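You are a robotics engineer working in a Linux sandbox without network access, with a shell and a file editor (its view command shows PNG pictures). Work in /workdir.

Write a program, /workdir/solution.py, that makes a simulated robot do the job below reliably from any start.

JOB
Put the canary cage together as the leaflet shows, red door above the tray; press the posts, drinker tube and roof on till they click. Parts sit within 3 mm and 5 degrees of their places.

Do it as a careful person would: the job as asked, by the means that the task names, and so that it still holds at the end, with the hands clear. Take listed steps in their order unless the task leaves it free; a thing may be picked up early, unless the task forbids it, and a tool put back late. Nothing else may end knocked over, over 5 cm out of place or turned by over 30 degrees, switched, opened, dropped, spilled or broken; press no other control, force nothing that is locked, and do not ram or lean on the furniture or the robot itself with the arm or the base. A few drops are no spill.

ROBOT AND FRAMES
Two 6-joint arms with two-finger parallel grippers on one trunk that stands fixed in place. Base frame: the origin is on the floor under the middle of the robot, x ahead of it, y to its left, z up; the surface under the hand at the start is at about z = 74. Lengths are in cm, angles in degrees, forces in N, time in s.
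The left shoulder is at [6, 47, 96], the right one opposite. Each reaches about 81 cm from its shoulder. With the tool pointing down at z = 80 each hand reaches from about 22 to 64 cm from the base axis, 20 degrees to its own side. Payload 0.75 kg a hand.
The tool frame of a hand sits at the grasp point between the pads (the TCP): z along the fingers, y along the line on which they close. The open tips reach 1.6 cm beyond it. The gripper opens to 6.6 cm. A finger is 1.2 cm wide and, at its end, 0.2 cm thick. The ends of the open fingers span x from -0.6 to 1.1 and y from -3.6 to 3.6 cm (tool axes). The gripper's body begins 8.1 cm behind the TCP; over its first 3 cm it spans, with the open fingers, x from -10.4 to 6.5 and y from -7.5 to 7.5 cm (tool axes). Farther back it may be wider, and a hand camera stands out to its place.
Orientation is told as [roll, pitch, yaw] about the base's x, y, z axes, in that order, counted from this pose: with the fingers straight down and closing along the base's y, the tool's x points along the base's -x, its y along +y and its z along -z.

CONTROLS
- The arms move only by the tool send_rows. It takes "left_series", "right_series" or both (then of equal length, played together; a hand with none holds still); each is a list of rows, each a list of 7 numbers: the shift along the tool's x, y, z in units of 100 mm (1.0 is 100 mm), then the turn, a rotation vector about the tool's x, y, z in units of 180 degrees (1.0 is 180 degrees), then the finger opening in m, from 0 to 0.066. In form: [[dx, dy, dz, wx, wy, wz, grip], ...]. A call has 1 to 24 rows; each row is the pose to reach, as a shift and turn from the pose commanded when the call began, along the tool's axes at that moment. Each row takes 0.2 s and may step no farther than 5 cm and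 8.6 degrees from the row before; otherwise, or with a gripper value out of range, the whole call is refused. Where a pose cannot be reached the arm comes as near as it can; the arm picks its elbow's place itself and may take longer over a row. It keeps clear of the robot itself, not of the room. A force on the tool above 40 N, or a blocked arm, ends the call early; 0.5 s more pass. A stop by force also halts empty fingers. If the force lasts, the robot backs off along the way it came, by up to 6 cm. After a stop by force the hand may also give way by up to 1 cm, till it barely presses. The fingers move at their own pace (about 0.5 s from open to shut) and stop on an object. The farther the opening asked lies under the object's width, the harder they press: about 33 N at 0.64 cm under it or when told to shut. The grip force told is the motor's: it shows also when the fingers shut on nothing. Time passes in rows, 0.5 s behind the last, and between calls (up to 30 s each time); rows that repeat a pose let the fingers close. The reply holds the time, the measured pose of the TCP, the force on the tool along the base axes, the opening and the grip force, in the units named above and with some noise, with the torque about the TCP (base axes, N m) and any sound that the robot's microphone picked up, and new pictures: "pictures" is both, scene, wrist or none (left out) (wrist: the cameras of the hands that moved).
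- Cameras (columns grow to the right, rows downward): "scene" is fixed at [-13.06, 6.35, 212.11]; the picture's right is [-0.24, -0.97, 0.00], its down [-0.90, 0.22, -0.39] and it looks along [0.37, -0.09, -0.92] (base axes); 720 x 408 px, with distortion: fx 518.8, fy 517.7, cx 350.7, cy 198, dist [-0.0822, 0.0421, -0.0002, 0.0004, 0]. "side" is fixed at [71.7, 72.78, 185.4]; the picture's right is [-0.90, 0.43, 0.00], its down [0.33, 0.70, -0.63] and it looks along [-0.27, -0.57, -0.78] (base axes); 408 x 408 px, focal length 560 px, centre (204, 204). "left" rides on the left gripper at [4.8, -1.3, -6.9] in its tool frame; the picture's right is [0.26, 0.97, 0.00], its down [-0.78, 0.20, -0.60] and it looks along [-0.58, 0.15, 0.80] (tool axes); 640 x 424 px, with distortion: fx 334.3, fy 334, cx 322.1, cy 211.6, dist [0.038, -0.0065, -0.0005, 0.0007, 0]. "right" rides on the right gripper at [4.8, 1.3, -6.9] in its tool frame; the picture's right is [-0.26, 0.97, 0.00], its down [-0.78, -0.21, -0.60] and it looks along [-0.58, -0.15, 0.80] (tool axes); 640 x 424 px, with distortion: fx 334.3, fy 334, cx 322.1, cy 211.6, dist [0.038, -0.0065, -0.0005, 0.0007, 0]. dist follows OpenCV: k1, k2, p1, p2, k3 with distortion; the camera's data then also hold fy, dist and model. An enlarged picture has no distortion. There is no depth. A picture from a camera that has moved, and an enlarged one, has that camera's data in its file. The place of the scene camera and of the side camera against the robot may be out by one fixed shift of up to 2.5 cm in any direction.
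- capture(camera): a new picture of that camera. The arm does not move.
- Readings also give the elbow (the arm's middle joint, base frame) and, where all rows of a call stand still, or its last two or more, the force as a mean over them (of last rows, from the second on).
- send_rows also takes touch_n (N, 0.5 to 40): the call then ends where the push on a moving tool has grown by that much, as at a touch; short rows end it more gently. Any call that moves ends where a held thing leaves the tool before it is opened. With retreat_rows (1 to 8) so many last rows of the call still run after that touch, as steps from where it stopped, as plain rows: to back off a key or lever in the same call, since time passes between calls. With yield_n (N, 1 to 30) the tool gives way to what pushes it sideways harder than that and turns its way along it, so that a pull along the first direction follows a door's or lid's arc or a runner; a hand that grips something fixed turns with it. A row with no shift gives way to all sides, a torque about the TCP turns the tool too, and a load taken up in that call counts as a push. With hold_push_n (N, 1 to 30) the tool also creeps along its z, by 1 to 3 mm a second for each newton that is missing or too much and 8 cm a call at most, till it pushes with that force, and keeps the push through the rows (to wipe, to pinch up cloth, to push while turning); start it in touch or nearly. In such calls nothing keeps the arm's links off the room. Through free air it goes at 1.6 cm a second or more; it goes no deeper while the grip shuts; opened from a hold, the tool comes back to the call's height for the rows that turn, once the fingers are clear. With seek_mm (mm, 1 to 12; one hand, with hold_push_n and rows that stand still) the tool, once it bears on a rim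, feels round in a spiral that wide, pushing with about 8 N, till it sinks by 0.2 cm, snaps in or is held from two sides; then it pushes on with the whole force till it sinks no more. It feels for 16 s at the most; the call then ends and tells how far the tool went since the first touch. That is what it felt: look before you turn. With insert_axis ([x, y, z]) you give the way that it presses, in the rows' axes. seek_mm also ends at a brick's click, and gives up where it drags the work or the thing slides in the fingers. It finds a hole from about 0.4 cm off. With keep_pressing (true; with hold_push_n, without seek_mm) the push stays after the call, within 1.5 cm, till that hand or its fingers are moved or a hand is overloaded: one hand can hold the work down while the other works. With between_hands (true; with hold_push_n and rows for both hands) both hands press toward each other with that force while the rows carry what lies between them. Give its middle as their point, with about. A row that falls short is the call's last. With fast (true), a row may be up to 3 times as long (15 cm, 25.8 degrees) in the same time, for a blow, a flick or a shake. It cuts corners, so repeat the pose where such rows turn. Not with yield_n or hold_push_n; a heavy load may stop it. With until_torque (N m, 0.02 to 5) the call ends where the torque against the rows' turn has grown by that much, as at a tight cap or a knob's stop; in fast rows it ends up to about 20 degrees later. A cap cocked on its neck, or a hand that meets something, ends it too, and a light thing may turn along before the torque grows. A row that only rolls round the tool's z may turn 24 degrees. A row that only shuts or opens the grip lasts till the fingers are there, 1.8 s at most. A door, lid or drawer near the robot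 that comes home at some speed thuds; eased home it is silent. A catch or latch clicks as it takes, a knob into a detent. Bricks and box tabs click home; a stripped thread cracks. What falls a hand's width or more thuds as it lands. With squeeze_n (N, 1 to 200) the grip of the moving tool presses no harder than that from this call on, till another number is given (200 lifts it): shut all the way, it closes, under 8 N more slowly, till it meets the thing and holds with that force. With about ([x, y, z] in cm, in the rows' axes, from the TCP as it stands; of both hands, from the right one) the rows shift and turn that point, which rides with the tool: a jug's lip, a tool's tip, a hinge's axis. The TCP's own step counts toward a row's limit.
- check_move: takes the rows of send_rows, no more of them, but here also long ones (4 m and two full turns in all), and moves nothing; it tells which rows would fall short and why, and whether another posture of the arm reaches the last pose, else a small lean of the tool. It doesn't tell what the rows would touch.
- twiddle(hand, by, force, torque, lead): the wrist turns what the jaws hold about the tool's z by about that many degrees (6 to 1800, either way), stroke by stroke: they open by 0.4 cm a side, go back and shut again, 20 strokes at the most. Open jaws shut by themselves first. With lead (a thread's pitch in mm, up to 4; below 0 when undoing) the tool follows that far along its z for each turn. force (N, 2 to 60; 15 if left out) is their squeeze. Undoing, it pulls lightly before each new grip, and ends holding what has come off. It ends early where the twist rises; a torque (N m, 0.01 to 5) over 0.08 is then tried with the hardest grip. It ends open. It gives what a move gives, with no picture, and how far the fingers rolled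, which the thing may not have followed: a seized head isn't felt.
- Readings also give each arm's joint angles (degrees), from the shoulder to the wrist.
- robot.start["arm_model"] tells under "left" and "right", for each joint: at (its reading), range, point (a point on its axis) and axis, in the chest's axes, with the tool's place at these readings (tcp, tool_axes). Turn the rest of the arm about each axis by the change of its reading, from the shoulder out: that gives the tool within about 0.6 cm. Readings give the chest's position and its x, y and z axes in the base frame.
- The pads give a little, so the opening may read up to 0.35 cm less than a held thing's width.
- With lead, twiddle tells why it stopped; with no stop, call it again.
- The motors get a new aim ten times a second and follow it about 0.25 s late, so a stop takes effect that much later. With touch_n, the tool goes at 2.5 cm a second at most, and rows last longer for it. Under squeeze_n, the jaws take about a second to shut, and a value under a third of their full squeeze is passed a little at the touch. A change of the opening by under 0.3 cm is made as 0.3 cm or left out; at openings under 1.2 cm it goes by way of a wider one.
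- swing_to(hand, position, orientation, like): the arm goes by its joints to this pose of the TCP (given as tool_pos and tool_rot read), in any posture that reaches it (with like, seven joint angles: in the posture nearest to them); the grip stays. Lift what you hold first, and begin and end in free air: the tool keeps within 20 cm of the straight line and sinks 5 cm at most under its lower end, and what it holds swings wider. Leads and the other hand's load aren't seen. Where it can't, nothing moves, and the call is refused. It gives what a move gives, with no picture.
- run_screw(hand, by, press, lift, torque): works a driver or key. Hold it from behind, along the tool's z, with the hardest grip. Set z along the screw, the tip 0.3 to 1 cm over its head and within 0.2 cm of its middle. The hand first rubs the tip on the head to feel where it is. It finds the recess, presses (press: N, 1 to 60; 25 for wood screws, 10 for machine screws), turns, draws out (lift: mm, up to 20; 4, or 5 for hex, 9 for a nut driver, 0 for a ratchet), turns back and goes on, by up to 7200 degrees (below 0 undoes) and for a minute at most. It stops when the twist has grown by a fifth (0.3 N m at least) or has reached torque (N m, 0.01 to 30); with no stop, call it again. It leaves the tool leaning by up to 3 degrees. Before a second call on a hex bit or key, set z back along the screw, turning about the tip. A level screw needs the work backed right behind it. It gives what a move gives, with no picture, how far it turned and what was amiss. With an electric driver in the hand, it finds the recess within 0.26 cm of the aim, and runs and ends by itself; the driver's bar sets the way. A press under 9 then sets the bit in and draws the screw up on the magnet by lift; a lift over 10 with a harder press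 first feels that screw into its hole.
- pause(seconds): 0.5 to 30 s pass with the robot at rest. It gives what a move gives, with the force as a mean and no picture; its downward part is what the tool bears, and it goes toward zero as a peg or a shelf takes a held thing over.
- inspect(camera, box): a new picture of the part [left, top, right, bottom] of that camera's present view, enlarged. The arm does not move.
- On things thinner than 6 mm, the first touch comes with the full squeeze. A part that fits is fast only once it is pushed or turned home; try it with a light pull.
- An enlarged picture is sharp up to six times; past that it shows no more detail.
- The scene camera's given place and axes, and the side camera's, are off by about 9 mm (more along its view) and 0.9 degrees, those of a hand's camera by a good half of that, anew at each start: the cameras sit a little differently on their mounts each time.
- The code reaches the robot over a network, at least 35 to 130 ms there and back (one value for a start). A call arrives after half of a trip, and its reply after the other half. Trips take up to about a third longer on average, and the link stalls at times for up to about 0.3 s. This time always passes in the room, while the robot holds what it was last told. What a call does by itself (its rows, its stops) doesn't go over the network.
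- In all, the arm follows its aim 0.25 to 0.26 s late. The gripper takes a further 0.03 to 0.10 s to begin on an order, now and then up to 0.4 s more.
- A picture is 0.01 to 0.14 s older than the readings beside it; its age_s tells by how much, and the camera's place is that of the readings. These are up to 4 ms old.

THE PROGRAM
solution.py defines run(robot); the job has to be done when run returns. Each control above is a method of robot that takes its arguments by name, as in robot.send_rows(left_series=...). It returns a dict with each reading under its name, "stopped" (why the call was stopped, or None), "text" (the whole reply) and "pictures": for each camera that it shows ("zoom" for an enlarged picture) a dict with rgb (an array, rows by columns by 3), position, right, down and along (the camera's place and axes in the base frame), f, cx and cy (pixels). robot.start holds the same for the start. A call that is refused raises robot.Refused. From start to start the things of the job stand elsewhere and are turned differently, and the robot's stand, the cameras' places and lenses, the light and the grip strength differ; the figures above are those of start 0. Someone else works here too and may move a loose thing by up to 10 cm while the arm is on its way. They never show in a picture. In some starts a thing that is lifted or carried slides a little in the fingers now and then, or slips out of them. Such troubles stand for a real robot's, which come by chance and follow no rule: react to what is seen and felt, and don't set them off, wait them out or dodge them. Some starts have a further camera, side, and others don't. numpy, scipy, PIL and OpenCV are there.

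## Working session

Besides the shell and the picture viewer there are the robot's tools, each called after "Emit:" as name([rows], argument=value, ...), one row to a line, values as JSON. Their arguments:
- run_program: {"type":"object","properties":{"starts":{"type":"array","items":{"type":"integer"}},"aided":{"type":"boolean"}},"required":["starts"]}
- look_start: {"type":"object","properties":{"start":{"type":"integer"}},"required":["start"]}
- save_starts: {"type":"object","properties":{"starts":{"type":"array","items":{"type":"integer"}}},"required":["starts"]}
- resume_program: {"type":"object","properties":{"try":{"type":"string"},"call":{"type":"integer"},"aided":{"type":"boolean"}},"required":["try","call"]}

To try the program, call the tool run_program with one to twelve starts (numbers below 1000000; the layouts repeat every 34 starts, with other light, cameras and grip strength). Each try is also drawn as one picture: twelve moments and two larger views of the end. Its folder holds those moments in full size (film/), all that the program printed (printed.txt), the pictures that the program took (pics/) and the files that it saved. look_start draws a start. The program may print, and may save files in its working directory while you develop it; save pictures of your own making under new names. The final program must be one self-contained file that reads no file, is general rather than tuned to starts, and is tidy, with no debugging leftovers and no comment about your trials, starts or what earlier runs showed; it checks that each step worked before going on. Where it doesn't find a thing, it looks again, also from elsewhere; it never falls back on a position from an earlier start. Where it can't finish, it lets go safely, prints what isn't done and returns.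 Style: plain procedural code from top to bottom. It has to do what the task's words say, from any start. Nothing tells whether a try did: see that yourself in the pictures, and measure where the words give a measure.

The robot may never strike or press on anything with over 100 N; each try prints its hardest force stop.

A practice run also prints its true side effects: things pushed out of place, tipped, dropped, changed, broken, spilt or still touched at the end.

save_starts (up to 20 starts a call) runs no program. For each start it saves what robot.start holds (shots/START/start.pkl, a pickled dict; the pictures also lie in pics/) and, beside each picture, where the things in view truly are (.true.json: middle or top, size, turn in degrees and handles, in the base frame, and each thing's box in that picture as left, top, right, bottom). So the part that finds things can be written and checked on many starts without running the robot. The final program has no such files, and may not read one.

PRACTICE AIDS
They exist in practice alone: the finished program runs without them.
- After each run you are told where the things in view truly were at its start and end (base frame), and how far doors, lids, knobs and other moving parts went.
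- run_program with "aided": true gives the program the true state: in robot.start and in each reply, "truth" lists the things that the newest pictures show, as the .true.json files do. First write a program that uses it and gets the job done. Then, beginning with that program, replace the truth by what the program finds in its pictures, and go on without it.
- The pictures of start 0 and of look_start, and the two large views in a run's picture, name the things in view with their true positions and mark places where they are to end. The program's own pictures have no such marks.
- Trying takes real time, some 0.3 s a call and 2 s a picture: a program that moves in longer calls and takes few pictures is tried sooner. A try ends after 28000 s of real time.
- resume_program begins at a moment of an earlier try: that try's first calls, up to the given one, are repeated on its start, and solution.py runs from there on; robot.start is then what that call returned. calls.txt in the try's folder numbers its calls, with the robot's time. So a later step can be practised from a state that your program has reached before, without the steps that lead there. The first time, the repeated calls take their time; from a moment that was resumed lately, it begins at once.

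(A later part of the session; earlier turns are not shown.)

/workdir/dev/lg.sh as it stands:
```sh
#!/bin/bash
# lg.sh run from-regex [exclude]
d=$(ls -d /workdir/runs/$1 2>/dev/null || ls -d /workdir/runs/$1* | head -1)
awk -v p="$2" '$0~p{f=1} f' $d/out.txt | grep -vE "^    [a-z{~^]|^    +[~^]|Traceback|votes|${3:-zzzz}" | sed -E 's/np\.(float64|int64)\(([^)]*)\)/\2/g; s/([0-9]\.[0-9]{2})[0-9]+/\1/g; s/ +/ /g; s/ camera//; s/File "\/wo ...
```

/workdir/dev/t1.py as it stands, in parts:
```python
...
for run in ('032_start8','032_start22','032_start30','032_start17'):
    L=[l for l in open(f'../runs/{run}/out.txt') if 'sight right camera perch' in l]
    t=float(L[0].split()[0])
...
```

Emit:
run_program(starts=[20,21,23,26,28,29,33,48,50,37,35,59], aided=true)

```text
start 20: the program ran to its end; ended at 1150 s after 714 calls; force stops 0; side effects: none; picture: runs/034_start20/film.png
truly, at the start (base frame, cm): cage base middle [40.1, -5.2, 76.3], turned 134.0 degrees; dirt tray middle [30.5, 27.3, 75.0], turned -87.0 degrees; floor grille middle [28.0, -30.7, 75.1], turned -81.0 degrees; door panel middle [49.9, 28.8, 81.5], turned -87.0 degrees; clip panel middle [52.9, 29.0, 81.5], turned 93.0 degrees; end panel middle [43.8, 35.7, 81.5], turned -87.0 degrees; end panel middle [44.4, 21.4, 81.5], turned -87.0 degrees; perch middle [38.7, -27.4, 75.8], turned -6.0 degrees; perch middle [42.2, -27.8, 75.8], turned -6.0 degrees; cuttlebone middle [47.0, -49.0, 77.5], turned 27.0 degrees; seed feeder middle [26.3, -53.2, 76.0], turned -177.0 degrees; seed feeder middle [39.1, -49.7, 76.0], turned 38.0 degrees; drinker foot middle [66.2, 11.0, 76.1], turned -71.0 degrees; corner post middle [63.5, 1.8, 83.0], turned -106.0 degrees; corner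 post middle [62.2, -3.0, 83.0], turned -106.0 degrees; corner post middle [60.8, -7.8, 83.0], turned -106.0 degrees
truly, at the end (base frame, cm): cage base middle [33.9, -2.5, 76.3], turned -91.0 degrees; dirt tray middle [31.4, -2.5, 75.4], turned -91.0 degrees; floor grille middle [34.0, -2.4, 77.7], turned 89.0 degrees; door panel middle [28.4, -2.5, 85.6], turned -91.0 degrees; clip panel middle [39.2, -2.6, 85.5], turned 89.0 degrees; end panel middle [33.8, -12.5, 85.5], turned 179.0 degrees; end panel middle [34.2, 7.6, 85.5], turned 179.0 degrees; perch middle [33.9, 2.0, 85.6], turned 89.0 degrees; perch middle [33.7, -7.0, 85.6], turned -91.0 degrees; cuttlebone middle [39.2, -2.5, 86.9], turned 89.0 degrees; seed feeder middle [33.8, -13.9, 81.9], turned -1.0 degrees; seed feeder middle [34.1, 9.0, 81.9], turned 179.0 degrees; drinker foot middle [27.1, -9.6, 82.8], turned -91.0 degrees; corner post middle [27.8, -12.4, 85.3], turned 179.0 degrees; corner post middle [28.1, 7.6, 85.3], turned 180.0 degrees; corner post middle [40.1, 7.4, 85.3], turned -91.0 degrees
done 23 cpu 243 rss ['269544']

start 21: the program ran to its end; ended at 1194 s after 736 calls; force stops 0; side effects: none; picture: runs/034_start21/film.png
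truly, at the start (base frame, cm): cage base middle [44.6, -3.0, 76.3], turned 17.0 degrees; dirt tray middle [37.2, 34.0, 75.0], turned -80.0 degrees; floor grille middle [33.4, -25.3, 75.1], turned -93.0 degrees; door panel middle [61.0, 30.6, 81.5], turned -68.0 degrees; clip panel middle [63.8, 31.7, 81.5], turned 112.0 degrees; end panel middle [53.0, 35.1, 81.5], turned -68.0 degrees; end panel middle [58.3, 21.7, 81.5], turned -68.0 degrees; perch middle [42.0, -24.7, 75.8], turned 1.0 degrees; perch middle [45.6, -24.6, 75.8], turned 1.0 degrees; cuttlebone middle [52.7, -16.5, 77.5], turned 23.0 degrees; seed feeder middle [31.2, -38.8, 76.0], turned -98.0 degrees; seed feeder middle [47.5, -48.2, 76.0], turned -115.0 degrees; drinker foot middle [45.2, 16.6, 76.1], turned -12.0 degrees; corner post middle [64.3, 3.8, 83.0], turned -84.0 degrees; corner post middle [64.8, -1.2, 83.0], turned -84.0 degrees; corner post middle [65.3, -6.1, 83.0], turned -84.0 degrees
truly, at the end (base frame, cm): cage base middle [34.1, -2.5, 76.3], turned -89.0 degrees; dirt tray middle [31.7, -2.5, 75.4], turned -89.0 degrees; floor grille middle [34.1, -2.5, 77.7], turned 91.0 degrees; door panel middle [28.5, -2.6, 85.6], turned -89.0 degrees; clip panel middle [39.4, -2.4, 85.5], turned 91.0 degrees; end panel middle [34.3, -12.5, 85.5], turned -179.0 degrees; end panel middle [34.0, 7.5, 85.5], turned 1.0 degrees; perch middle [34.1, 2.1, 85.6], turned 91.0 degrees; perch middle [34.2, -6.9, 85.6], turned -89.0 degrees; cuttlebone middle [39.3, -2.4, 86.9], turned -89.0 degrees; seed feeder middle [34.0, 8.9, 81.9], turned -179.0 degrees; seed feeder middle [34.3, -13.9, 81.9], turned 1.0 degrees; drinker foot middle [27.5, -9.8, 82.8], turned -89.0 degrees; corner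 post middle [28.3, -12.6, 85.3], turned -89.0 degrees; corner post middle [28.0, 7.4, 85.3], turned -89.0 degrees; corner post middle [40.0, 7.6, 85.3], turned -90.0 degrees
done 23 cpu 251 rss ['265572']

start 23: the program ran to its end; ended at 1165 s after 694 calls; force stops 0; side effects: none; picture: runs/034_start23/film.png
truly, at the start (base frame, cm): cage base middle [49.1, -12.5, 76.3], turned -87.0 degrees; dirt tray middle [41.0, 22.4, 75.0], turned -98.0 degrees; floor grille middle [33.6, -42.2, 75.1], turned -96.0 degrees; door panel middle [66.0, 15.5, 81.5], turned -94.0 degrees; clip panel middle [69.1, 15.3, 81.5], turned 86.0 degrees; end panel middle [60.8, 23.1, 81.5], turned -94.0 degrees; end panel middle [59.8, 8.8, 81.5], turned -94.0 degrees; perch middle [42.4, -38.2, 75.8], turned 1.0 degrees; perch middle [46.0, -38.1, 75.8], turned 1.0 degrees; cuttlebone middle [36.7, -16.7, 77.5], turned 41.0 degrees; seed feeder middle [52.1, -64.1, 76.0], turned -89.0 degrees; seed feeder middle [40.0, -68.3, 76.0], turned -105.0 degrees; drinker foot middle [36.8, -24.5, 76.1], turned 142.0 degrees; corner post middle [62.5, -7.7, 83.0], turned -95.0 degrees; corner post middle [62.1, -12.7, 83.0], turned -95.0 degrees; corner post middle [61.6, -17.7, 83.0], turned -95.0 degrees
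truly, at the end (base frame, cm): cage base middle [33.7, 2.0, 76.3], turned -80.0 degrees; dirt tray middle [31.3, 1.5, 75.4], turned -80.0 degrees; floor grille middle [33.7, 2.1, 77.7], turned 100.0 degrees; door panel middle [28.2, 1.1, 85.6], turned -80.0 degrees; clip panel middle [38.9, 3.0, 85.5], turned 100.0 degrees; end panel middle [35.6, -7.8, 85.5], turned -170.0 degrees; end panel middle [32.0, 11.9, 85.5], turned 10.0 degrees; perch middle [32.8, 6.5, 85.6], turned 100.0 degrees; perch middle [34.4, -2.3, 85.6], turned -80.0 degrees; cuttlebone middle [38.7, 3.0, 86.9], turned -80.0 degrees; seed feeder middle [35.8, -9.2, 81.9], turned 10.0 degrees; seed feeder middle [31.7, 13.3, 81.9], turned -170.0 degrees; drinker foot middle [28.4, -6.1, 82.8], turned -80.0 degrees; corner post middle [26.0, 10.8, 85.3], turned 10.0 degrees; corner post middle [41.5, -6.7, 85.3], turned 11.0 degrees; corner post middle [37.8, 12.9, 85.3], turned 10.0 degrees
done 23 cpu 243 rss ['267668']

start 26: the program ran to its end; ended at 1180 s after 737 calls; force stops 0; side effects: none; picture: runs/034_start26/film.png
truly, at the start (base frame, cm): cage base middle [45.0, 0.0, 76.3], turned -90.0 degrees; dirt tray middle [30.1, 35.5, 75.0], turned -96.0 degrees; floor grille middle [28.2, -26.3, 75.1], turned -87.0 degrees; door panel middle [52.9, 32.5, 81.5], turned -90.0 degrees; clip panel middle [56.0, 32.5, 81.5], turned 90.0 degrees; end panel middle [47.2, 39.8, 81.5], turned -90.0 degrees; end panel middle [47.1, 25.4, 81.5], turned -90.0 degrees; perch middle [37.4, -27.2, 75.8], turned 4.0 degrees; perch middle [41.0, -27.0, 75.8], turned 4.0 degrees; cuttlebone middle [32.0, -12.4, 77.5], turned -178.0 degrees; seed feeder middle [32.7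, -7.2, 76.0], turned 4.0 degrees; seed feeder middle [33.7, -43.7, 76.0], turned 177.0 degrees; drinker foot middle [38.5, 18.8, 76.1], turned 27.0 degrees; corner post middle [58.2, 12.4, 83.0], turned -82.0 degrees; corner post middle [59.0, 7.5, 83.0], turned -82.0 degrees; corner post middle [59.7, 2.6, 83.0], turned -82.0 degrees
truly, at the end (base frame, cm): cage base middle [33.7, -2.0, 76.3], turned -89.0 degrees; dirt tray middle [31.4, -2.0, 75.4], turned -89.0 degrees; floor grille middle [33.7, -2.1, 77.7], turned 91.0 degrees; door panel middle [28.1, -2.0, 85.5], turned -89.0 degrees; clip panel middle [38.9, -1.9, 85.5], turned 91.0 degrees; end panel middle [33.9, -12.0, 85.5], turned -179.0 degrees; end panel middle [33.6, 8.0, 85.5], turned -179.0 degrees; perch middle [33.6, 2.6, 85.6], turned -89.0 degrees; perch middle [33.7, -6.6, 85.6], turned -89.0 degrees; cuttlebone middle [38.8, -1.9, 86.9], turned 91.0 degrees; seed feeder middle [33.4, 9.4, 81.9], turned -179.0 degrees; seed feeder middle [34.0, -13.4, 81.9], turned 1.0 degrees; drinker foot middle [27.1, -9.3, 82.8], turned -89.0 degrees; corner post middle [39.6, 8.1, 85.3], turned -90.0 degrees; corner post middle [39.9, -11.9, 85.3], turned -89.0 degrees; corner post middle [27.6, 7.9, 85.3], turned -88.0 degrees
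done 23 cpu 244 rss ['268360']

start 28: the program ran to its end; ended at 1069 s after 674 calls; force stops 0; side effects: none; picture: runs/034_start28/film.png
truly, at the start (base frame, cm): cage base middle [40.6, -0.4, 76.3], turned -60.0 degrees; dirt tray middle [29.0, 30.7, 75.0], turned -92.0 degrees; floor grille middle [26.5, -25.5, 75.1], turned -91.0 degrees; door panel middle [49.0, 33.2, 81.5], turned -92.0 degrees; clip panel middle [52.1, 33.1, 81.5], turned 88.0 degrees; end panel middle [43.5, 40.6, 81.5], turned -92.0 degrees; end panel middle [43.1, 26.2, 81.5], turned -92.0 degrees; perch middle [37.7, -23.5, 75.8], turned 0.0 degrees; perch middle [41.3, -23.5, 75.8], turned 0.0 degrees; cuttlebone middle [23.3, -11.0, 77.5], turned -130.0 degrees; seed feeder middle [29.1, -53.4, 76.0], turned 96.0 degrees; seed feeder middle [30.8, -40.3, 76.0], turned 28.0 degrees; drinker foot middle [61.5, 26.7, 76.1], turned -144.0 degrees; corner post middle [56.6, 5.7, 83.0], turned -86.0 degrees; corner post middle [56.9, 0.8, 83.0], turned -86.0 degrees; corner post middle [57.3, -4.2, 83.0], turned -86.0 degrees
truly, at the end (base frame, cm): cage base middle [37.3, -0.5, 76.3], turned -80.0 degrees; dirt tray middle [35.0, -0.9, 75.4], turned -80.0 degrees; floor grille middle [37.4, -0.4, 77.7], turned 100.0 degrees; door panel middle [31.8, -1.5, 85.6], turned -80.0 degrees; clip panel middle [42.4, 0.5, 85.5], turned 100.0 degrees; end panel middle [39.1, -10.3, 85.5], turned -170.0 degrees; end panel middle [35.5, 9.4, 85.5], turned -170.0 degrees; perch middle [36.5, 3.9, 85.6], turned 101.0 degrees; perch middle [38.0, -5.0, 85.6], turned -79.0 degrees; cuttlebone middle [42.3, 0.5, 86.9], turned -80.0 degrees; seed feeder middle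 [39.4, -11.7, 81.9], turned 10.0 degrees; seed feeder middle [35.3, 10.8, 81.9], turned -170.0 degrees; drinker foot middle [32.0, -8.7, 82.8], turned -80.0 degrees; corner post middle [45.0, -9.2, 85.3], turned -81.0 degrees; corner post middle [41.5, 10.4, 85.3], turned 9.0 degrees; corner post middle [29.6, 8.3, 85.3], turned -80.0 degrees
done 23 cpu 223 rss ['266248']

start 29: the program ran to its end; ended at 1200 s after 742 calls; force stops 0; side effects: none; picture: runs/034_start29/film.png
truly, at the start (base frame, cm): cage base middle [33.3, 3.0, 76.3], turned 177.0 degrees; dirt tray middle [26.8, 32.0, 75.0], turned -90.0 degrees; floor grille middle [23.9, -26.1, 75.1], turned -86.0 degrees; door panel middle [47.3, 28.9, 81.5], turned -106.0 degrees; clip panel middle [50.2, 28.1, 81.5], turned 74.0 degrees; end panel middle [43.7, 37.4, 81.5], turned -106.0 degrees; end panel middle [39.8, 23.5, 81.5], turned -106.0 degrees; perch middle [32.7, -23.5, 75.8], turned 0.0 degrees; perch middle [36.3, -23.5, 75.8], turned 0.0 degrees; cuttlebone middle [48.6, -6.5, 77.5], turned 2.0 degrees; seed feeder middle [26.1, -40.4, 76.0], turned -159.0 degrees; seed feeder middle [29.6, -50.3, 76.0], turned -45.0 degrees; drinker foot middle [24.6, 17.0, 76.1], turned -42.0 degrees; corner post middle [57.2, 1.3, 83.0], turned -98.0 degrees; corner post middle [56.5, -3.6, 83.0], turned -98.0 degrees; corner post middle [55.8, -8.6, 83.0], turned -98.0 degrees
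truly, at the end (base frame, cm): cage base middle [33.6, -2.3, 76.3], turned -90.0 degrees; dirt tray middle [31.1, -2.3, 75.4], turned -90.0 degrees; floor grille middle [33.7, -2.2, 77.7], turned -90.0 degrees; door panel middle [28.0, -2.3, 85.6], turned -90.0 degrees; clip panel middle [38.8, -2.4, 85.5], turned 90.0 degrees; end panel middle [33.5, -12.3, 85.5], turned 180.0 degrees; end panel middle [33.5, 7.7, 85.5], turned 180.0 degrees; perch middle [33.6, -6.8, 85.6], turned -90.0 degrees; perch middle [33.5, 2.2, 85.6], turned 90.0 degrees; cuttlebone middle [38.6, -2.4, 86.9], turned -90.0 degrees; seed feeder middle [33.6, 9.1, 81.9], turned 180.0 degrees; seed feeder middle [33.5, -13.8, 81.9], turned 0.0 degrees; drinker foot middle [26.9, -9.4, 82.8], turned -90.0 degrees; corner post middle [27.6, 7.7, 85.3], turned -91.0 degrees; corner post middle [27.5, -12.3, 85.3], turned -91.0 degrees; corner post middle [39.6, 7.6, 85.3], turned -90.0 degrees
done 23 cpu 250 rss ['263516']

start 33: the program ran to its end; ended at 530 s after 331 calls; force stops 1, the hardest at 40 N; side effects: none; picture: runs/034_start33/film.png
truly, at the start (base frame, cm): cage base middle [51.2, -1.8, 76.3], turned -89.0 degrees; dirt tray middle [38.3, 32.1, 75.0], turned -76.0 degrees; floor grille middle [32.9, -29.1, 75.1], turned -100.0 degrees; door panel middle [58.3, 26.4, 81.5], turned -92.0 degrees; clip panel middle [61.4, 26.3, 81.5], turned 88.0 degrees; end panel middle [52.7, 33.8, 81.5], turned -92.0 degrees; end panel middle [52.3, 19.4, 81.5], turned -92.0 degrees; perch middle [42.7, -28.5, 75.8], turned 0.0 degrees; perch middle [46.3, -28.5, 75.8], turned 0.0 degrees; cuttlebone middle [39.9, -15.3, 77.5], turned 162.0 degrees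; seed feeder middle [39.5, -51.8, 76.0], turned 150.0 degrees; seed feeder middle [62.2, -50.2, 76.0], turned 39.0 degrees; drinker foot middle [40.9, 14.5, 76.1], turned 39.0 degrees; corner post middle [63.0, 2.5, 83.0], turned -90.0 degrees; corner post middle [63.0, -2.5, 83.0], turned -90.0 degrees; corner post middle [63.0, -7.5, 83.0], turned -90.0 degrees
truly, at the end (base frame, cm): cage base middle [34.1, 4.4, 76.3], turned -90.0 degrees; dirt tray middle [31.8, 4.3, 75.4], turned -90.0 degrees; floor grille middle [34.2, 4.4, 77.7], turned 90.0 degrees; door panel middle [58.3, 26.4, 81.5], turned -92.0 degrees; clip panel middle [61.4, 26.3, 81.5], turned 88.0 degrees; end panel middle [52.7, 33.8, 81.5], turned -92.0 degrees; end panel middle [52.3, 19.4, 81.5], turned -92.0 degrees; perch middle [42.7, -28.5, 75.8], turned 0.0 degrees; perch middle [46.3, -28.5, 75.8], turned 0.0 degrees; cuttlebone middle [39.9, -15.3, 77.5], turned 162.0 degrees; seed feeder middle [34.4, 0.0, 79.1], turned 80.0 degrees; seed feeder middle [34.3, 1.1, 83.1], turned 80.0 degrees; drinker foot middle [42.1, 26.3, 76.1], turned 0.0 degrees; corner post middle [63.0, 2.5, 83.0], turned -90.0 degrees; corner post middle [63.0, -2.5, 83.0], turned -90.0 degrees; corner post middle [63.0, -7.5, 83.0], turned -90.0 degrees
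done 4 cpu 105 rss ['265800']

start 48: the program ran to its end; ended at 1115 s after 683 calls; force stops 0; side effects: none; picture: runs/034_start48/film.png
truly, at the start (base frame, cm): cage base middle [40.6, 3.8, 76.3], turned -94.0 degrees; dirt tray middle [25.7, 31.9, 75.0], turned -86.0 degrees; floor grille middle [22.9, -18.5, 75.1], turned -83.0 degrees; door panel middle [49.8, 38.2, 81.5], turned -82.0 degrees; clip panel middle [52.9, 38.6, 81.5], turned 98.0 degrees; end panel middle [43.1, 44.6, 81.5], turned -82.0 degrees; end panel middle [45.1, 30.3, 81.5], turned -82.0 degrees; perch middle [33.1, -17.7, 75.8], turned -5.0 degrees; perch middle [36.6, -18.1, 75.8], turned -5.0 degrees; cuttlebone middle [57.3, -12.2, 77.5], turned -169.0 degrees; seed feeder middle [24.2, -39.3, 76.0], turned 149.0 degrees; seed feeder middle [32.0, -39.0, 76.0], turned -138.0 degrees; drinker foot middle [27.1, 7.4, 76.1], turned 0.0 degrees; corner post middle [56.0, 16.2, 83.0], turned -97.0 degrees; corner post middle [55.4, 11.3, 83.0], turned -97.0 degrees; corner post middle [54.8, 6.3, 83.0], turned -97.0 degrees
truly, at the end (base frame, cm): cage base middle [34.3, 4.5, 76.3], turned -90.0 degrees; dirt tray middle [31.9, 4.4, 75.4], turned -90.0 degrees; floor grille middle [34.2, 4.6, 77.7], turned 90.0 degrees; door panel middle [28.7, 4.5, 85.6], turned -90.0 degrees; clip panel middle [39.5, 4.5, 85.5], turned 90.0 degrees; end panel middle [34.4, -5.6, 85.5], turned -180.0 degrees; end panel middle [34.3, 14.5, 85.5], turned -180.0 degrees; perch middle [34.1, 8.9, 85.6], turned 90.0 degrees; perch middle [34.2, -0.1, 85.6], turned 90.0 degrees; cuttlebone middle [39.4, 4.5, 86.9], turned -90.0 degrees; seed feeder middle [34.3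, 15.9, 81.9], turned -180.0 degrees; seed feeder middle [34.3, -7.0, 81.9], turned 0.0 degrees; drinker foot middle [27.6, -2.7, 82.8], turned -90.0 degrees; corner post middle [40.3, -5.5, 85.3], turned 180.0 degrees; corner post middle [40.3, 14.5, 85.3], turned -91.0 degrees; corner post middle [28.3, 14.5, 85.3], turned -180.0 degrees
done 23 cpu 244 rss ['266680']

start 50: the program ran to its end; ended at 1043 s after 680 calls; force stops 0; side effects: none; picture: runs/034_start50/film.png
truly, at the start (base frame, cm): cage base middle [50.2, -11.9, 76.3], turned -86.0 degrees; dirt tray middle [35.9, 23.8, 75.0], turned -87.0 degrees; floor grille middle [33.3, -30.7, 75.1], turned -79.0 degrees; door panel middle [54.7, 22.4, 81.5], turned -90.0 degrees; clip panel middle [57.7, 22.3, 81.5], turned 90.0 degrees; end panel middle [49.0, 29.6, 81.5], turned -90.0 degrees; end panel middle [48.9, 15.2, 81.5], turned -90.0 degrees; perch middle [44.6, -38.0, 75.8], turned -4.0 degrees; perch middle [48.1, -38.2, 75.8], turned -4.0 degrees; cuttlebone middle [36.4, -11.5, 77.5], turned -144.0 degrees; seed feeder middle [48.4, -60.0, 76.0], turned 148.0 degrees; seed feeder middle [34.1, -57.3, 76.0], turned -79.0 degrees; drinker foot middle [33.3, -3.5, 76.1], turned -6.0 degrees; corner post middle [64.1, -9.4, 83.0], turned -81.0 degrees; corner post middle [64.9, -14.3, 83.0], turned -81.0 degrees; corner post middle [65.7, -19.3, 83.0], turned -81.0 degrees
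truly, at the end (base frame, cm): cage base middle [34.0, -2.7, 76.3], turned -90.0 degrees; dirt tray middle [31.6, -2.7, 75.4], turned -90.0 degrees; floor grille middle [34.1, -2.7, 77.7], turned -90.0 degrees; door panel middle [28.5, -2.8, 85.6], turned -90.0 degrees; clip panel middle [39.2, -2.7, 85.5], turned 90.0 degrees; end panel middle [34.0, -12.7, 85.5], turned -180.0 degrees; end panel middle [34.1, 7.3, 85.5], turned 0.0 degrees; perch middle [34.0, -7.3, 85.6], turned -89.0 degrees; perch middle [33.9, 1.8, 85.6], turned -89.0 degrees; cuttlebone middle [39.1, -2.6, 86.9], turned 90.0 degrees; seed feeder middle [34.0, -14.2, 81.9], turned 0.0 degrees; seed feeder middle [34.0, 8.7, 81.9], turned -180.0 degrees; drinker foot middle [27.4, -10.0, 82.8], turned -90.0 degrees; corner post middle [40.0, 7.3, 85.3], turned 0.0 degrees; corner post middle [28.1, -12.8, 85.3], turned 0.0 degrees; corner post middle [40.1, -12.7, 85.3], turned -89.0 degrees
done 23 cpu 232 rss ['268356']

start 37: the program ran to its end; ended at 1239 s after 818 calls; force stops 0; side effects: none; picture: runs/034_start37/film.png
truly, at the start (base frame, cm): cage base middle [40.8, -7.1, 76.3], turned 83.0 degrees; dirt tray middle [25.0, 21.1, 75.0], turned -92.0 degrees; floor grille middle [22.9, -21.9, 75.1], turned -84.0 degrees; door panel middle [52.4, 24.6, 81.5], turned -66.0 degrees; clip panel middle [55.2, 25.9, 81.5], turned 114.0 degrees; end panel middle [44.2, 28.8, 81.5], turned -66.0 degrees; end panel middle [50.1, 15.7, 81.5], turned -66.0 degrees; perch middle [32.0, -31.8, 75.8], turned 2.0 degrees; perch middle [35.6, -31.7, 75.8], turned 2.0 degrees; cuttlebone middle [42.6, -51.2, 77.5], turned -85.0 degrees; seed feeder middle [24.4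, -39.4, 76.0], turned 25.0 degrees; seed feeder middle [25.0, -56.2, 76.0], turned -96.0 degrees; drinker foot middle [24.3, -2.8, 76.1], turned -14.0 degrees; corner post middle [56.3, 1.1, 83.0], turned -96.0 degrees; corner post middle [55.8, -3.9, 83.0], turned -96.0 degrees; corner post middle [55.3, -8.9, 83.0], turned -96.0 degrees
truly, at the end (base frame, cm): cage base middle [34.6, -2.6, 76.3], turned -89.0 degrees; dirt tray middle [32.2, -2.7, 75.4], turned -89.0 degrees; floor grille middle [34.7, -2.6, 77.7], turned 91.0 degrees; door panel middle [29.0, -2.7, 85.6], turned -89.0 degrees; clip panel middle [39.8, -2.4, 85.5], turned 91.0 degrees; end panel middle [34.6, -12.6, 85.5], turned -179.0 degrees; end panel middle [34.5, 7.4, 85.5], turned 0.0 degrees; perch middle [34.5, -7.1, 85.6], turned -89.0 degrees; perch middle [34.4, 2.0, 85.6], turned -89.0 degrees; cuttlebone middle [39.7, -2.3, 86.9], turned 91.0 degrees; seed feeder middle [34.4, 8.9, 81.9], turned -180.0 degrees; seed feeder middle [34.7, -14.0, 81.9], turned 1.0 degrees; drinker foot middle [27.9, -9.9, 82.8], turned -89.0 degrees; corner post middle [28.7, -12.6, 85.3], turned 180.0 degrees; corner post middle [28.5, 7.4, 85.3], turned -179.0 degrees; corner post middle [40.7, -12.5, 85.3], turned -179.0 degrees
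done 23 cpu 275 rss ['268516']

start 35: the program ran to its end; ended at 1124 s after 711 calls; force stops 0; side effects: none; picture: runs/034_start35/film.png
truly, at the start (base frame, cm): cage base middle [45.5, -13.0, 76.3], turned -94.0 degrees; dirt tray middle [34.9, 25.3, 75.0], turned -102.0 degrees; floor grille middle [29.3, -32.1, 75.1], turned -87.0 degrees; door panel middle [58.8, 19.4, 81.5], turned -107.0 degrees; clip panel middle [61.7, 18.5, 81.5], turned 73.0 degrees; end panel middle [55.4, 28.0, 81.5], turned -107.0 degrees; end panel middle [51.2, 14.2, 81.5], turned -107.0 degrees; perch middle [37.9, -34.0, 75.8], turned 0.0 degrees; perch middle [41.5, -34.0, 75.8], turned 0.0 degrees; cuttlebone middle [26.8, -54.9, 77.5], turned -144.0 degrees; seed feeder middle [25.0, -48.7, 76.0], turned -63.0 degrees; seed feeder middle [41.8, -57.6, 76.0], turned 11.0 degrees; drinker foot middle [32.1, -10.7, 76.1], turned -178.0 degrees; corner post middle [60.0, -1.4, 83.0], turned -98.0 degrees; corner post middle [59.3, -6.4, 83.0], turned -98.0 degrees; corner post middle [58.6, -11.3, 83.0], turned -98.0 degrees
truly, at the end (base frame, cm): cage base middle [34.1, -2.5, 76.3], turned -91.0 degrees; dirt tray middle [31.7, -2.4, 75.4], turned -91.0 degrees; floor grille middle [34.1, -2.4, 77.7], turned 89.0 degrees; door panel middle [28.5, -2.4, 85.6], turned -91.0 degrees; clip panel middle [39.3, -2.7, 85.5], turned 89.0 degrees; end panel middle [33.9, -12.5, 85.5], turned 178.0 degrees; end panel middle [34.3, 7.5, 85.5], turned -1.0 degrees; perch middle [33.9, -7.0, 85.6], turned -91.0 degrees; perch middle [34.1, 2.0, 85.6], turned 89.0 degrees; cuttlebone middle [39.2, -2.6, 86.9], turned 89.0 degrees; seed feeder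 middle [34.3, 9.0, 81.9], turned 179.0 degrees; seed feeder middle [34.0, -13.9, 81.9], turned -2.0 degrees; drinker foot middle [27.2, -9.5, 82.8], turned -91.0 degrees; corner post middle [27.9, -12.3, 85.3], turned -180.0 degrees; corner post middle [28.3, 7.7, 85.3], turned 180.0 degrees; corner post middle [39.9, -12.6, 85.3], turned 180.0 degrees
done 23 cpu 235 rss ['267500']

start 59: the program ran to its end; ended at 1173 s after 725 calls; force stops 0; side effects: none; picture: runs/034_start59/film.png
truly, at the start (base frame, cm): cage base middle [51.5, -15.4, 76.3], turned -88.0 degrees; dirt tray middle [39.9, 13.8, 75.0], turned -66.0 degrees; floor grille middle [36.3, -40.6, 75.1], turned 114.0 degrees; door panel middle [64.6, 17.8, 81.5], turned -99.0 degrees; clip panel middle [67.6, 17.3, 81.5], turned 81.0 degrees; end panel middle [60.1, 25.8, 81.5], turned -99.0 degrees; end panel middle [57.7, 11.6, 81.5], turned -99.0 degrees; perch middle [48.3, -40.4, 75.8], turned 5.0 degrees; perch middle [51.9, -40.1, 75.8], turned 5.0 degrees; cuttlebone middle [61.4, -37.9, 77.5], turned -26.0 degrees; seed feeder middle [39.1, -23.2, 76.0], turned 151.0 degrees; seed feeder middle [40.8, -66.3, 76.0], turned 120.0 degrees; drinker foot middle [36.0, -8.1, 76.1], turned -20.0 degrees; corner post middle [65.3, -6.7, 83.0], turned -93.0 degrees; corner post middle [65.0, -11.6, 83.0], turned -93.0 degrees; corner post middle [64.7, -16.6, 83.0], turned -93.0 degrees
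truly, at the end (base frame, cm): cage base middle [36.3, -0.3, 76.3], turned -90.0 degrees; dirt tray middle [34.0, -0.2, 75.4], turned -90.0 degrees; floor grille middle [36.3, -0.2, 77.7], turned -90.0 degrees; door panel middle [30.8, -0.2, 85.6], turned -90.0 degrees; clip panel middle [41.5, -0.3, 85.5], turned 90.0 degrees; end panel middle [36.3, -10.3, 85.5], turned 180.0 degrees; end panel middle [36.3, 9.7, 85.5], turned 0.0 degrees; perch middle [36.4, 4.2, 85.6], turned -90.0 degrees; perch middle [36.3, -4.7, 85.6], turned -90.0 degrees; cuttlebone middle [41.4, -0.4, 86.9], turned -90.0 degrees; seed feeder middle [36.4, 11.2, 81.9], turned 180.0 degrees; seed feeder middle [36.3, -11.7, 81.9], turned 0.0 degrees; drinker foot middle [29.6, -7.4, 82.8], turned -90.0 degrees; corner post middle [30.3, -10.2, 85.3], turned -89.0 degrees; corner post middle [30.4, 9.8, 85.3], turned 1.0 degrees; corner post middle [42.4, 9.7, 85.3], turned 0.0 degrees
done 23 cpu 243 rss ['266756']
```

```bash
cd /workdir/dev; cat fin.py; for r in 20 21 23 26 28 29 48 50 37 35 59; do python fin.py 034_start$r; done; for r in 8 22 27 30 17 19; do python fin.py 032_start$r; done; grep -H "trying again" ../runs/034_*/out.txt | sed 's/..\/runs\///; s/\/out.txt//'
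```

```text
"fin.py run: true end places against the base, from the last checkpoint's truth"
import sys,glob,pickle,numpy as np
NOM={'floor grille':[(0,0,77.7)],'dirt tray':[(0,-2.4,75.35)],'corner post':[(x,y,85.35) for x in(-10,10) for y in(-6,6)],'clip panel':[(0,5.25,85.55)],'door panel':[(0,-5.6,85.55)],
'end panel':[(10,0,85.55),(-10,0,85.55)],'perch':[(4.5,0,85.6),(-4.5,0,85.6)],'cuttlebone':[(0,5.2,86.85)],'drinker foot':[(7.17,-6.7,82.8)],'seed feeder':[(11.45,0,81.9),(-11.45,0,81.9)]}
def report(tr):
    b=[t for t in tr if t['name']=='cage base'][0];a=np.radians(b['yaw']);R=np.array([[np.cos(a),-np.sin(a),0],[np.sin(a),np.cos(a),0],[0,0,1]]);out=[]
    for t in tr:
        if t['name'] not in NOM: continue
        p=(np.array(t['centre'])-[*b['centre'][:2],0])@R;e=min((p-n for n in NOM[t['name']]),key=np.linalg.norm)
        y=(t['yaw']-b['yaw']+45)%90-45
        out.append('%s %.2f/%.0f/%d'%(t['name'].split()[-1][:4],np.linalg.norm(e),y,t.get('tilt',0)))
    return ' '.join(out)
if __name__=='__main__':
  for d in sorted(glob.glob(f'/workdir/runs/{sys.argv[1]}*')):
    F=sorted(glob.glob(d+'/cp/*.pkl'))
    if F:
        D=pickle.load(open(F[-1],'rb'));print(d.split('/')[-1],F[-1].split('_')[-1],report(D['truth']) if D['truth'] and 's22' in F[-1] else '')
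034_start20 s23.pkl 
034_start21 s23.pkl 
034_start23 s23.pkl 
034_start26 s23.pkl 
034_start28 s23.pkl 
034_start29 s23.pkl 
034_start48 s23.pkl 
034_start50 s23.pkl 
034_start37 s23.pkl 
034_start35 s23.pkl 
034_start59 s23.pkl 
032_start8 s23.pkl 
032_start22 s23.pkl 
032_start27 s23.pkl 
032_start30 s23.pkl 
032_start17 s23.pkl 
032_start19 s23.pkl 
034_start20:cage site: the arms can't bring the tube to its place; trying again
034_start20:cage site: the arms can't bring the tube to its place; trying again
034_start33:cage site: the arms can't bring the feeder to its place; trying again
034_start33:cage site: the feeder was not found; trying again
034_start33:cage site: the feeder was not found; trying again
034_start33:cage site: the arms can't bring the feeder to its place; trying again
034_start37:tray: the tray is not in its place; trying again
034_start48:cuttlebone: the arms can't bring the cuttlebone to its place; trying again
```

```bash
cd /workdir/dev; ./lg.sh 034_start33 "STEP 4" "sight|settle|measure|errors" | head -70
```

```text
 196.4 STEP 4 cage site
 196.4 plan foot {'cost': 2.78, 'hand': 'left', 'hold': 0.2, 'stop': array([42. , 24.9, 74. ]), 'new hold': 0.2}
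 208.9 grip left foot width 2.86 of 3.00 off [-0.07 0.03 0.04 0.12 -0.04 -0.17]
 210.1 plan foot {'cost': 2.54, 'hand': 'left', 'hold': 0.0, 'stop': array([42. , 24.9, 74. ]), 'new hold': 0.2}
 218.2 plan base {'cost': 0.41, 'hand': 'right', 'hold': 0.4, 'route': 0}
 226.8 grip right base width 2.16 of 2.20 off [-0.07 0.02 -0.04 -0.12 0.01 0.03]
 228.0 plan base {'cost': 0.0, 'hand': 'right', 'hold': 0.0, 'route': 0}
 235.8 plan feeder 2 {'cost': 4.00, 'hand': 'right', 'hold': 0.3, 'stop': array([34. , -0.3, 77. ]), 'new hold': 0.3}
 251.1 grip right feeder 2 width 4.28 of 4.40 off [ 0.08 -0.01 -0.06 -0.09 0.15 -0.01]
 252.3 plan feeder 2 {'cost': 3.72, 'hand': 'right', 'hold': 0.0, 'stop': array([34. , -0.3, 77. ]), 'new hold': 0.3}
 268.3 wider feeder 2: share 0.44 -> 0.44 d2 0
 268.3 spot right feeder 2 []
 278.4 spot scene feeder 2 [0.77]
 278.4 plan feeder 2 {'cost': inf}
 278.4 == checkpoint trouble cpu 65
cage site: the arms can't bring the feeder to its place; trying again
 295.0 spot scene feeder 2 []
 299.5 spot right feeder 2 [0.68]
 299.5 plan feeder 1 {'cost': 4.23, 'hand': 'right', 'hold': 1.5, 'stop': array([ 50., -58., 74.]), 'new hold': 0.3}
 313.0 grip right feeder 1 width 4.28 of 4.40 off [ 0.08 -0.01 0.01 -0.12 0.01 0.03]
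 314.2 plan feeder 1 {'cost': 2.69, 'hand': 'right', 'hold': 0.0, 'stop': array([ 50., -58., 74.]), 'new hold': 0.3}
 323.3 plan feeder 2 {'cost': 4.14, 'hand': 'right', 'hold': 0.4, 'stop': array([33.9, -0.3, 77. ]), 'new hold': 0.3}
 329.7 wider feeder 2: share 0.01 -> 0.01 d2 0
 331.3 wider feeder 2: share 0.01 -> 0.00 d2 0
 331.3 spot right feeder 2 []
 339.5 spot scene feeder 2 []
 343.9 spot right feeder 2 []
 345.9 spot right feeder 2 []
 348.4 spot right feeder 2 []
 350.7 spot right feeder 2 []
 353.8 spot right feeder 2 []
 356.9 spot left feeder 2 []
 359.6 spot left feeder 2 []
 361.7 spot left feeder 2 []
 365.0 spot left feeder 2 []
 367.4 spot left feeder 2 []
 369.9 spot left feeder 2 []
 369.9 == checkpoint trouble cpu 81
cage site: the feeder was not found; trying again
 386.4 spot scene feeder 2 [0.04]
 391.8 spot right feeder 2 []
 393.8 spot right feeder 2 []
 396.1 spot right feeder 2 []
 398.8 spot right feeder 2 []
 401.8 spot right feeder 2 []
 404.7 spot left feeder 2 []
 407.3 spot left feeder 2 []
 409.5 spot left feeder 2 []
 412.7 spot left feeder 2 []
 415.1 spot left feeder 2 []
 417.9 spot left feeder 2 []
 417.9 == checkpoint trouble cpu 85
cage site: the feeder was not found; trying again
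 434.3 spot scene feeder 2 [0.64]
 434.3 plan feeder 1 {'cost': 4.67, 'hand': 'right', 'hold': 0.8, 'stop': array([33.9, -0.3, 77. ]), 'new hold': 0.3}
 454.1 grip right feeder 1 width 4.28 of 4.40 off [ 0.01 -0.03 0.06 0.14 -0.09 0.01]
 455.3 plan feeder 1 {'cost': 3.84, 'hand': 'right', 'hold': 0.0, 'stop': array([33.9, -0.3, 77. ]), 'new hold': 0.3}
 470.5 wider feeder 1: share 0.26 -> 0.26 d2 10
 470.5 spot right feeder 1 []
 476.7 spot scene feeder 1 [0.02, 0.03]
 481.1 spot left feeder 1 [0.85]
 481.1 plan feeder 1 {'cost': inf}
 481.1 == checkpoint trouble cpu 100
cage site: the arms can't bring the feeder to its place; trying again
 492.0 wider feeder 2: share 0.00 -> 0.00 d2 0
 492.0 wider feeder 2: share 0.00 -> 0.00 d2 0
 499.3 wider feeder 2: share 0.00 -> 0.00 d2 0
 499.3 spot scene feeder 1 []
 503.3 spot right feeder 1 []
 506.3 spot left feeder 1 [0.08]
```

```bash
cd /workdir/dev; sed -i "s/'s22' in F/'s23' in F/" fin.py; python fin.py 034_ | cut -c1-260; python fin.py 032_ | grep s23 | cut -c1-260; ./lg.sh 034_start20 "STEP 4" "sight|settle|measure|errors" | head -32
```

```text
034_start20 s23.pkl tray 0.12/0/0 gril 0.14/0/0 pane 0.15/0/0 pane 0.07/0/0 pane 0.09/0/0 pane 0.17/0/0 perc 0.08/0/0 perc 0.12/0/0 cutt 0.14/0/0 feed 0.11/0/2 feed 0.05/0/1 foot 0.05/0/2 post 0.09/0/0 post 0.06/1/0 post 0.06/0/0
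034_start21 s23.pkl tray 0.07/0/0 gril 0.00/0/0 pane 0.05/0/1 pane 0.07/0/0 pane 0.06/0/1 pane 0.09/0/0 perc 0.13/0/0 perc 0.10/0/30 cutt 0.05/0/0 feed 0.11/0/2 feed 0.05/0/2 foot 0.03/0/2 post 0.06/0/0 post 0.09/0/0 post 0.09/-1/0
034_start23 s23.pkl tray 0.10/0/0 gril 0.10/0/0 pane 0.09/0/0 pane 0.11/0/0 pane 0.18/0/0 pane 0.08/0/0 perc 0.14/0/30 perc 0.15/0/0 cutt 0.16/0/0 feed 0.14/0/2 feed 0.03/0/2 foot 0.14/0/2 post 0.07/0/0 post 0.19/1/0 post 0.09/0/0
034_start26 s23.pkl tray 0.12/0/0 gril 0.10/0/0 pane 0.11/0/0 pane 0.07/0/0 pane 0.06/0/1 pane 0.09/0/0 perc 0.10/0/0 perc 0.13/0/0 cutt 0.11/0/0 feed 0.11/0/2 feed 0.11/0/2 foot 0.03/0/2 post 0.09/-1/0 post 0.06/0/0 post 0.09/1/0
034_start28 s23.pkl tray 0.08/0/0 gril 0.14/0/0 pane 0.06/0/0 pane 0.12/0/0 pane 0.09/0/1 pane 0.10/0/0 perc 0.04/1/28 perc 0.11/1/27 cutt 0.16/0/0 feed 0.14/0/2 feed 0.03/0/2 foot 0.06/0/2 post 0.13/-1/0 post 0.06/-1/0 post 0.07/0/0
034_start29 s23.pkl tray 0.11/0/0 gril 0.14/0/0 pane 0.05/0/0 pane 0.12/0/0 pane 0.11/0/0 pane 0.11/0/0 perc 0.00/0/4 perc 0.10/0/0 cutt 0.23/0/0 feed 0.05/0/2 feed 0.11/0/2 foot 0.07/0/2 post 0.05/-1/0 post 0.11/-1/0 post 0.11/0/0
034_start33 trouble.pkl 
034_start35 s23.pkl tray 0.08/0/0 gril 0.10/0/0 pane 0.05/0/0 pane 0.13/0/0 pane 0.06/-1/0 pane 0.06/0/0 perc 0.12/0/2 perc 0.08/0/0 cutt 0.11/0/0 feed 0.05/0/2 feed 0.11/-1/2 foot 0.09/0/2 post 0.11/1/0 post 0.11/1/0 post 0.06/1/0
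034_start37 s23.pkl tray 0.08/0/0 gril 0.10/0/0 pane 0.05/0/0 pane 0.13/0/0 pane 0.18/0/0 pane 0.09/-1/0 perc 0.18/0/0 perc 0.16/0/0 cutt 0.24/0/0 feed 0.05/-1/2 feed 0.11/0/2 foot 0.13/0/2 post 0.14/-1/0 post 0.14/0/0 post 0.09/0/0
034_start48 s23.pkl tray 0.11/0/0 gril 0.14/0/0 pane 0.05/0/0 pane 0.07/0/0 pane 0.15/0/0 pane 0.05/0/0 perc 0.22/0/30 perc 0.14/0/29 cutt 0.11/0/0 feed 0.05/0/2 feed 0.05/0/1 foot 0.03/0/2 post 0.05/0/0 post 0.05/-1/0 post 0.05/0/0
034_start50 s23.pkl tray 0.05/0/0 gril 0.10/0/0 pane 0.15/0/1 pane 0.07/0/0 pane 0.05/0/0 pane 0.11/0/0 perc 0.10/1/0 perc 0.10/1/30 cutt 0.15/0/1 feed 0.05/0/2 feed 0.05/0/2 foot 0.16/0/2 post 0.05/0/0 post 0.15/0/0 post 0.11/1/0
034_start59 s23.pkl tray 0.15/0/0 gril 0.10/0/0 pane 0.15/0/0 pane 0.07/0/0 pane 0.05/0/0 pane 0.05/0/0 perc 0.10/0/30 perc 0.10/0/0 cutt 0.15/0/0 feed 0.11/0/2 feed 0.05/0/2 foot 0.07/0/2 post 0.11/1/0 post 0.15/1/0 post 0.11/0/0
032_start17 s23.pkl tray 0.07/0/0 gril 0.10/0/0 pane 0.11/-1/0 pane 0.07/-1/0 pane 0.09/0/0 pane 0.06/0/0 perc 0.16/0/0 perc 0.10/0/1 cutt 0.16/-1/0 feed 0.21/0/1 feed 0.05/0/2 foot 0.31/-1/2 post 0.09/0/0 post 0.09/1/0 post 0.09/0/0
032_start19 s23.pkl tray 0.11/0/0 gril 0.14/0/0 pane 0.11/0/0 pane 0.07/0/0 pane 0.15/0/0 pane 0.05/0/0 perc 0.10/0/31 perc 0.10/0/1 cutt 0.11/0/0 feed 0.11/0/1 feed 0.11/0/1 foot 0.03/0/2 post 0.05/0/0 post 0.05/0/0 post 0.05/2/0
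032_start22 s23.pkl tray 0.13/-1/0 gril 0.14/0/0 pane 0.11/-1/0 pane 0.07/0/0 pane 0.09/0/0 pane 0.18/0/0 perc 0.02/-1/28 perc 0.02/0/0 cutt 0.16/0/0 feed 0.05/0/2 feed 0.21/0/2 foot 0.15/-1/2 post 0.09/-1/0 post 0.09/-1/0 post 0.14/-1/0
032_start27 s23.pkl tray 0.11/0/0 gril 0.10/0/0 pane 0.11/0/0 pane 0.07/0/0 pane 0.05/0/1 pane 0.15/0/0 perc 0.14/0/0 perc 0.10/0/30 cutt 0.15/0/0 feed 0.05/0/1 feed 0.11/0/2 foot 0.13/0/2 post 0.05/-1/0 post 0.05/0/0 post 0.05/0/0
032_start30 s23.pkl tray 0.11/0/0 gril 0.14/0/0 pane 0.05/0/1 pane 0.12/0/0 pane 0.05/0/1 pane 0.11/0/0 perc 0.00/0/0 perc 0.00/0/0 cutt 0.11/0/1 feed 0.30/0/1 feed 0.11/0/2 foot 0.10/0/2 post 0.11/0/0 post 0.05/0/0 post 0.15/0/0
032_start8 s23.pkl tray 0.07/0/0 gril 0.00/0/0 pane 0.06/0/1 pane 0.14/0/0 pane 0.09/0/0 pane 0.09/0/0 perc 0.07/0/2 perc 0.15/1/2 cutt 0.15/0/0 feed 0.10/0/1 feed 0.10/0/2 foot 0.07/0/2 post 0.05/-1/0 post 0.09/2/0 post 0.10/0/0
 226.1 STEP 4 cage site
 226.1 plan tube {'cost': inf}
 226.1 == checkpoint trouble cpu 61
cage site: the arms can't bring the tube to its place; trying again
 243.6 spot scene tube [0.7]
 243.6 plan tube {'cost': 7.38, 'hand': 'left', 'hold': 2.8, 'stop': array([38.7, 25.5, 75.4]), 'new hold': 0.4}
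 264.9 grip left tube width 2.58 of 2.78 off [ 0.15 0.06 -0.06 -0.06 0.21 -0.04]
 266.1 plan tube {'cost': inf}
 266.1 == checkpoint trouble cpu 67
cage site: the arms can't bring the tube to its place; trying again
 269.5 plan tube {'cost': inf}
 279.4 plan base {'cost': 0.35, 'hand': 'right', 'hold': 0.3, 'route': 0}
 291.0 grip right base width 2.17 of 2.20 off [-0.04 -0.02 -0.06 0.02 -0.11 0.09]
 292.2 plan base {'cost': 0.0, 'hand': 'right', 'hold': 0.0, 'route': 0}
 299.5 plan feeder 2 {'cost': 4.05, 'hand': 'right', 'hold': 0.3, 'stop': array([34.1, -6.5, 76.9]), 'new hold': 0.5}
 309.5 grip right feeder 2 width 4.29 of 4.40 off [-0.03 0.13 0.06 -0.11 0.03 0.38]
 310.7 plan feeder 2 {'cost': 3.70, 'hand': 'right', 'hold': 0.0, 'stop': array([34.1, -6.5, 76.9]), 'new hold': 0.5}
 321.1 plan feeder 2 {'cost': 0.51, 'hand': 'left', 'hold': 0.5, 'route': 3}
 336.5 grip left feeder 2 width 4.29 of 4.40 off [ 0.08 -0.07 -0.05 0.08 0.14 -0.07]
 337.8 plan feeder 2 {'cost': 0.0, 'hand': 'left', 'hold': 0.0, 'route': 3}
 348.5 wider feeder 2: share 0.26 -> 0.29 d2 16
 348.5 wider feeder 2: share 0.18 -> 0.55 d2 15
 348.5 tray out 0.06 ERR [-0.17 0.02 -0.08] tilt 0
 348.5 == checkpoint s5 cpu 76
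 348.5 STEP 5 post
 348.5 wider feeder 2: share 0.44 -> 0.49 d2 2
 357.3 spot scene tube [0.77]
 357.3 plan post 4 {'cost': 0.48, 'hand': 'right', 'hold': 0.5, 'route': 3}
 372.6 grip right post 4 width 1.67 of 1.80 off [ 0. 0.03 0. 0.26 -0.12 0.14]
 374.0 plan post 4 {'cost': 0.0, 'hand': 'right', 'hold': 0.0, 'route': 3}
 374.0 == checkpoint held post 4 cpu 80
 379.5 lead [0. 0. 2.1] miss [ 0.23 0.16 -0.11] force [-3.8 -3.8 1.7] width 1.67 ERR [ 4.61 -20.56 4.31] tilt 0
```

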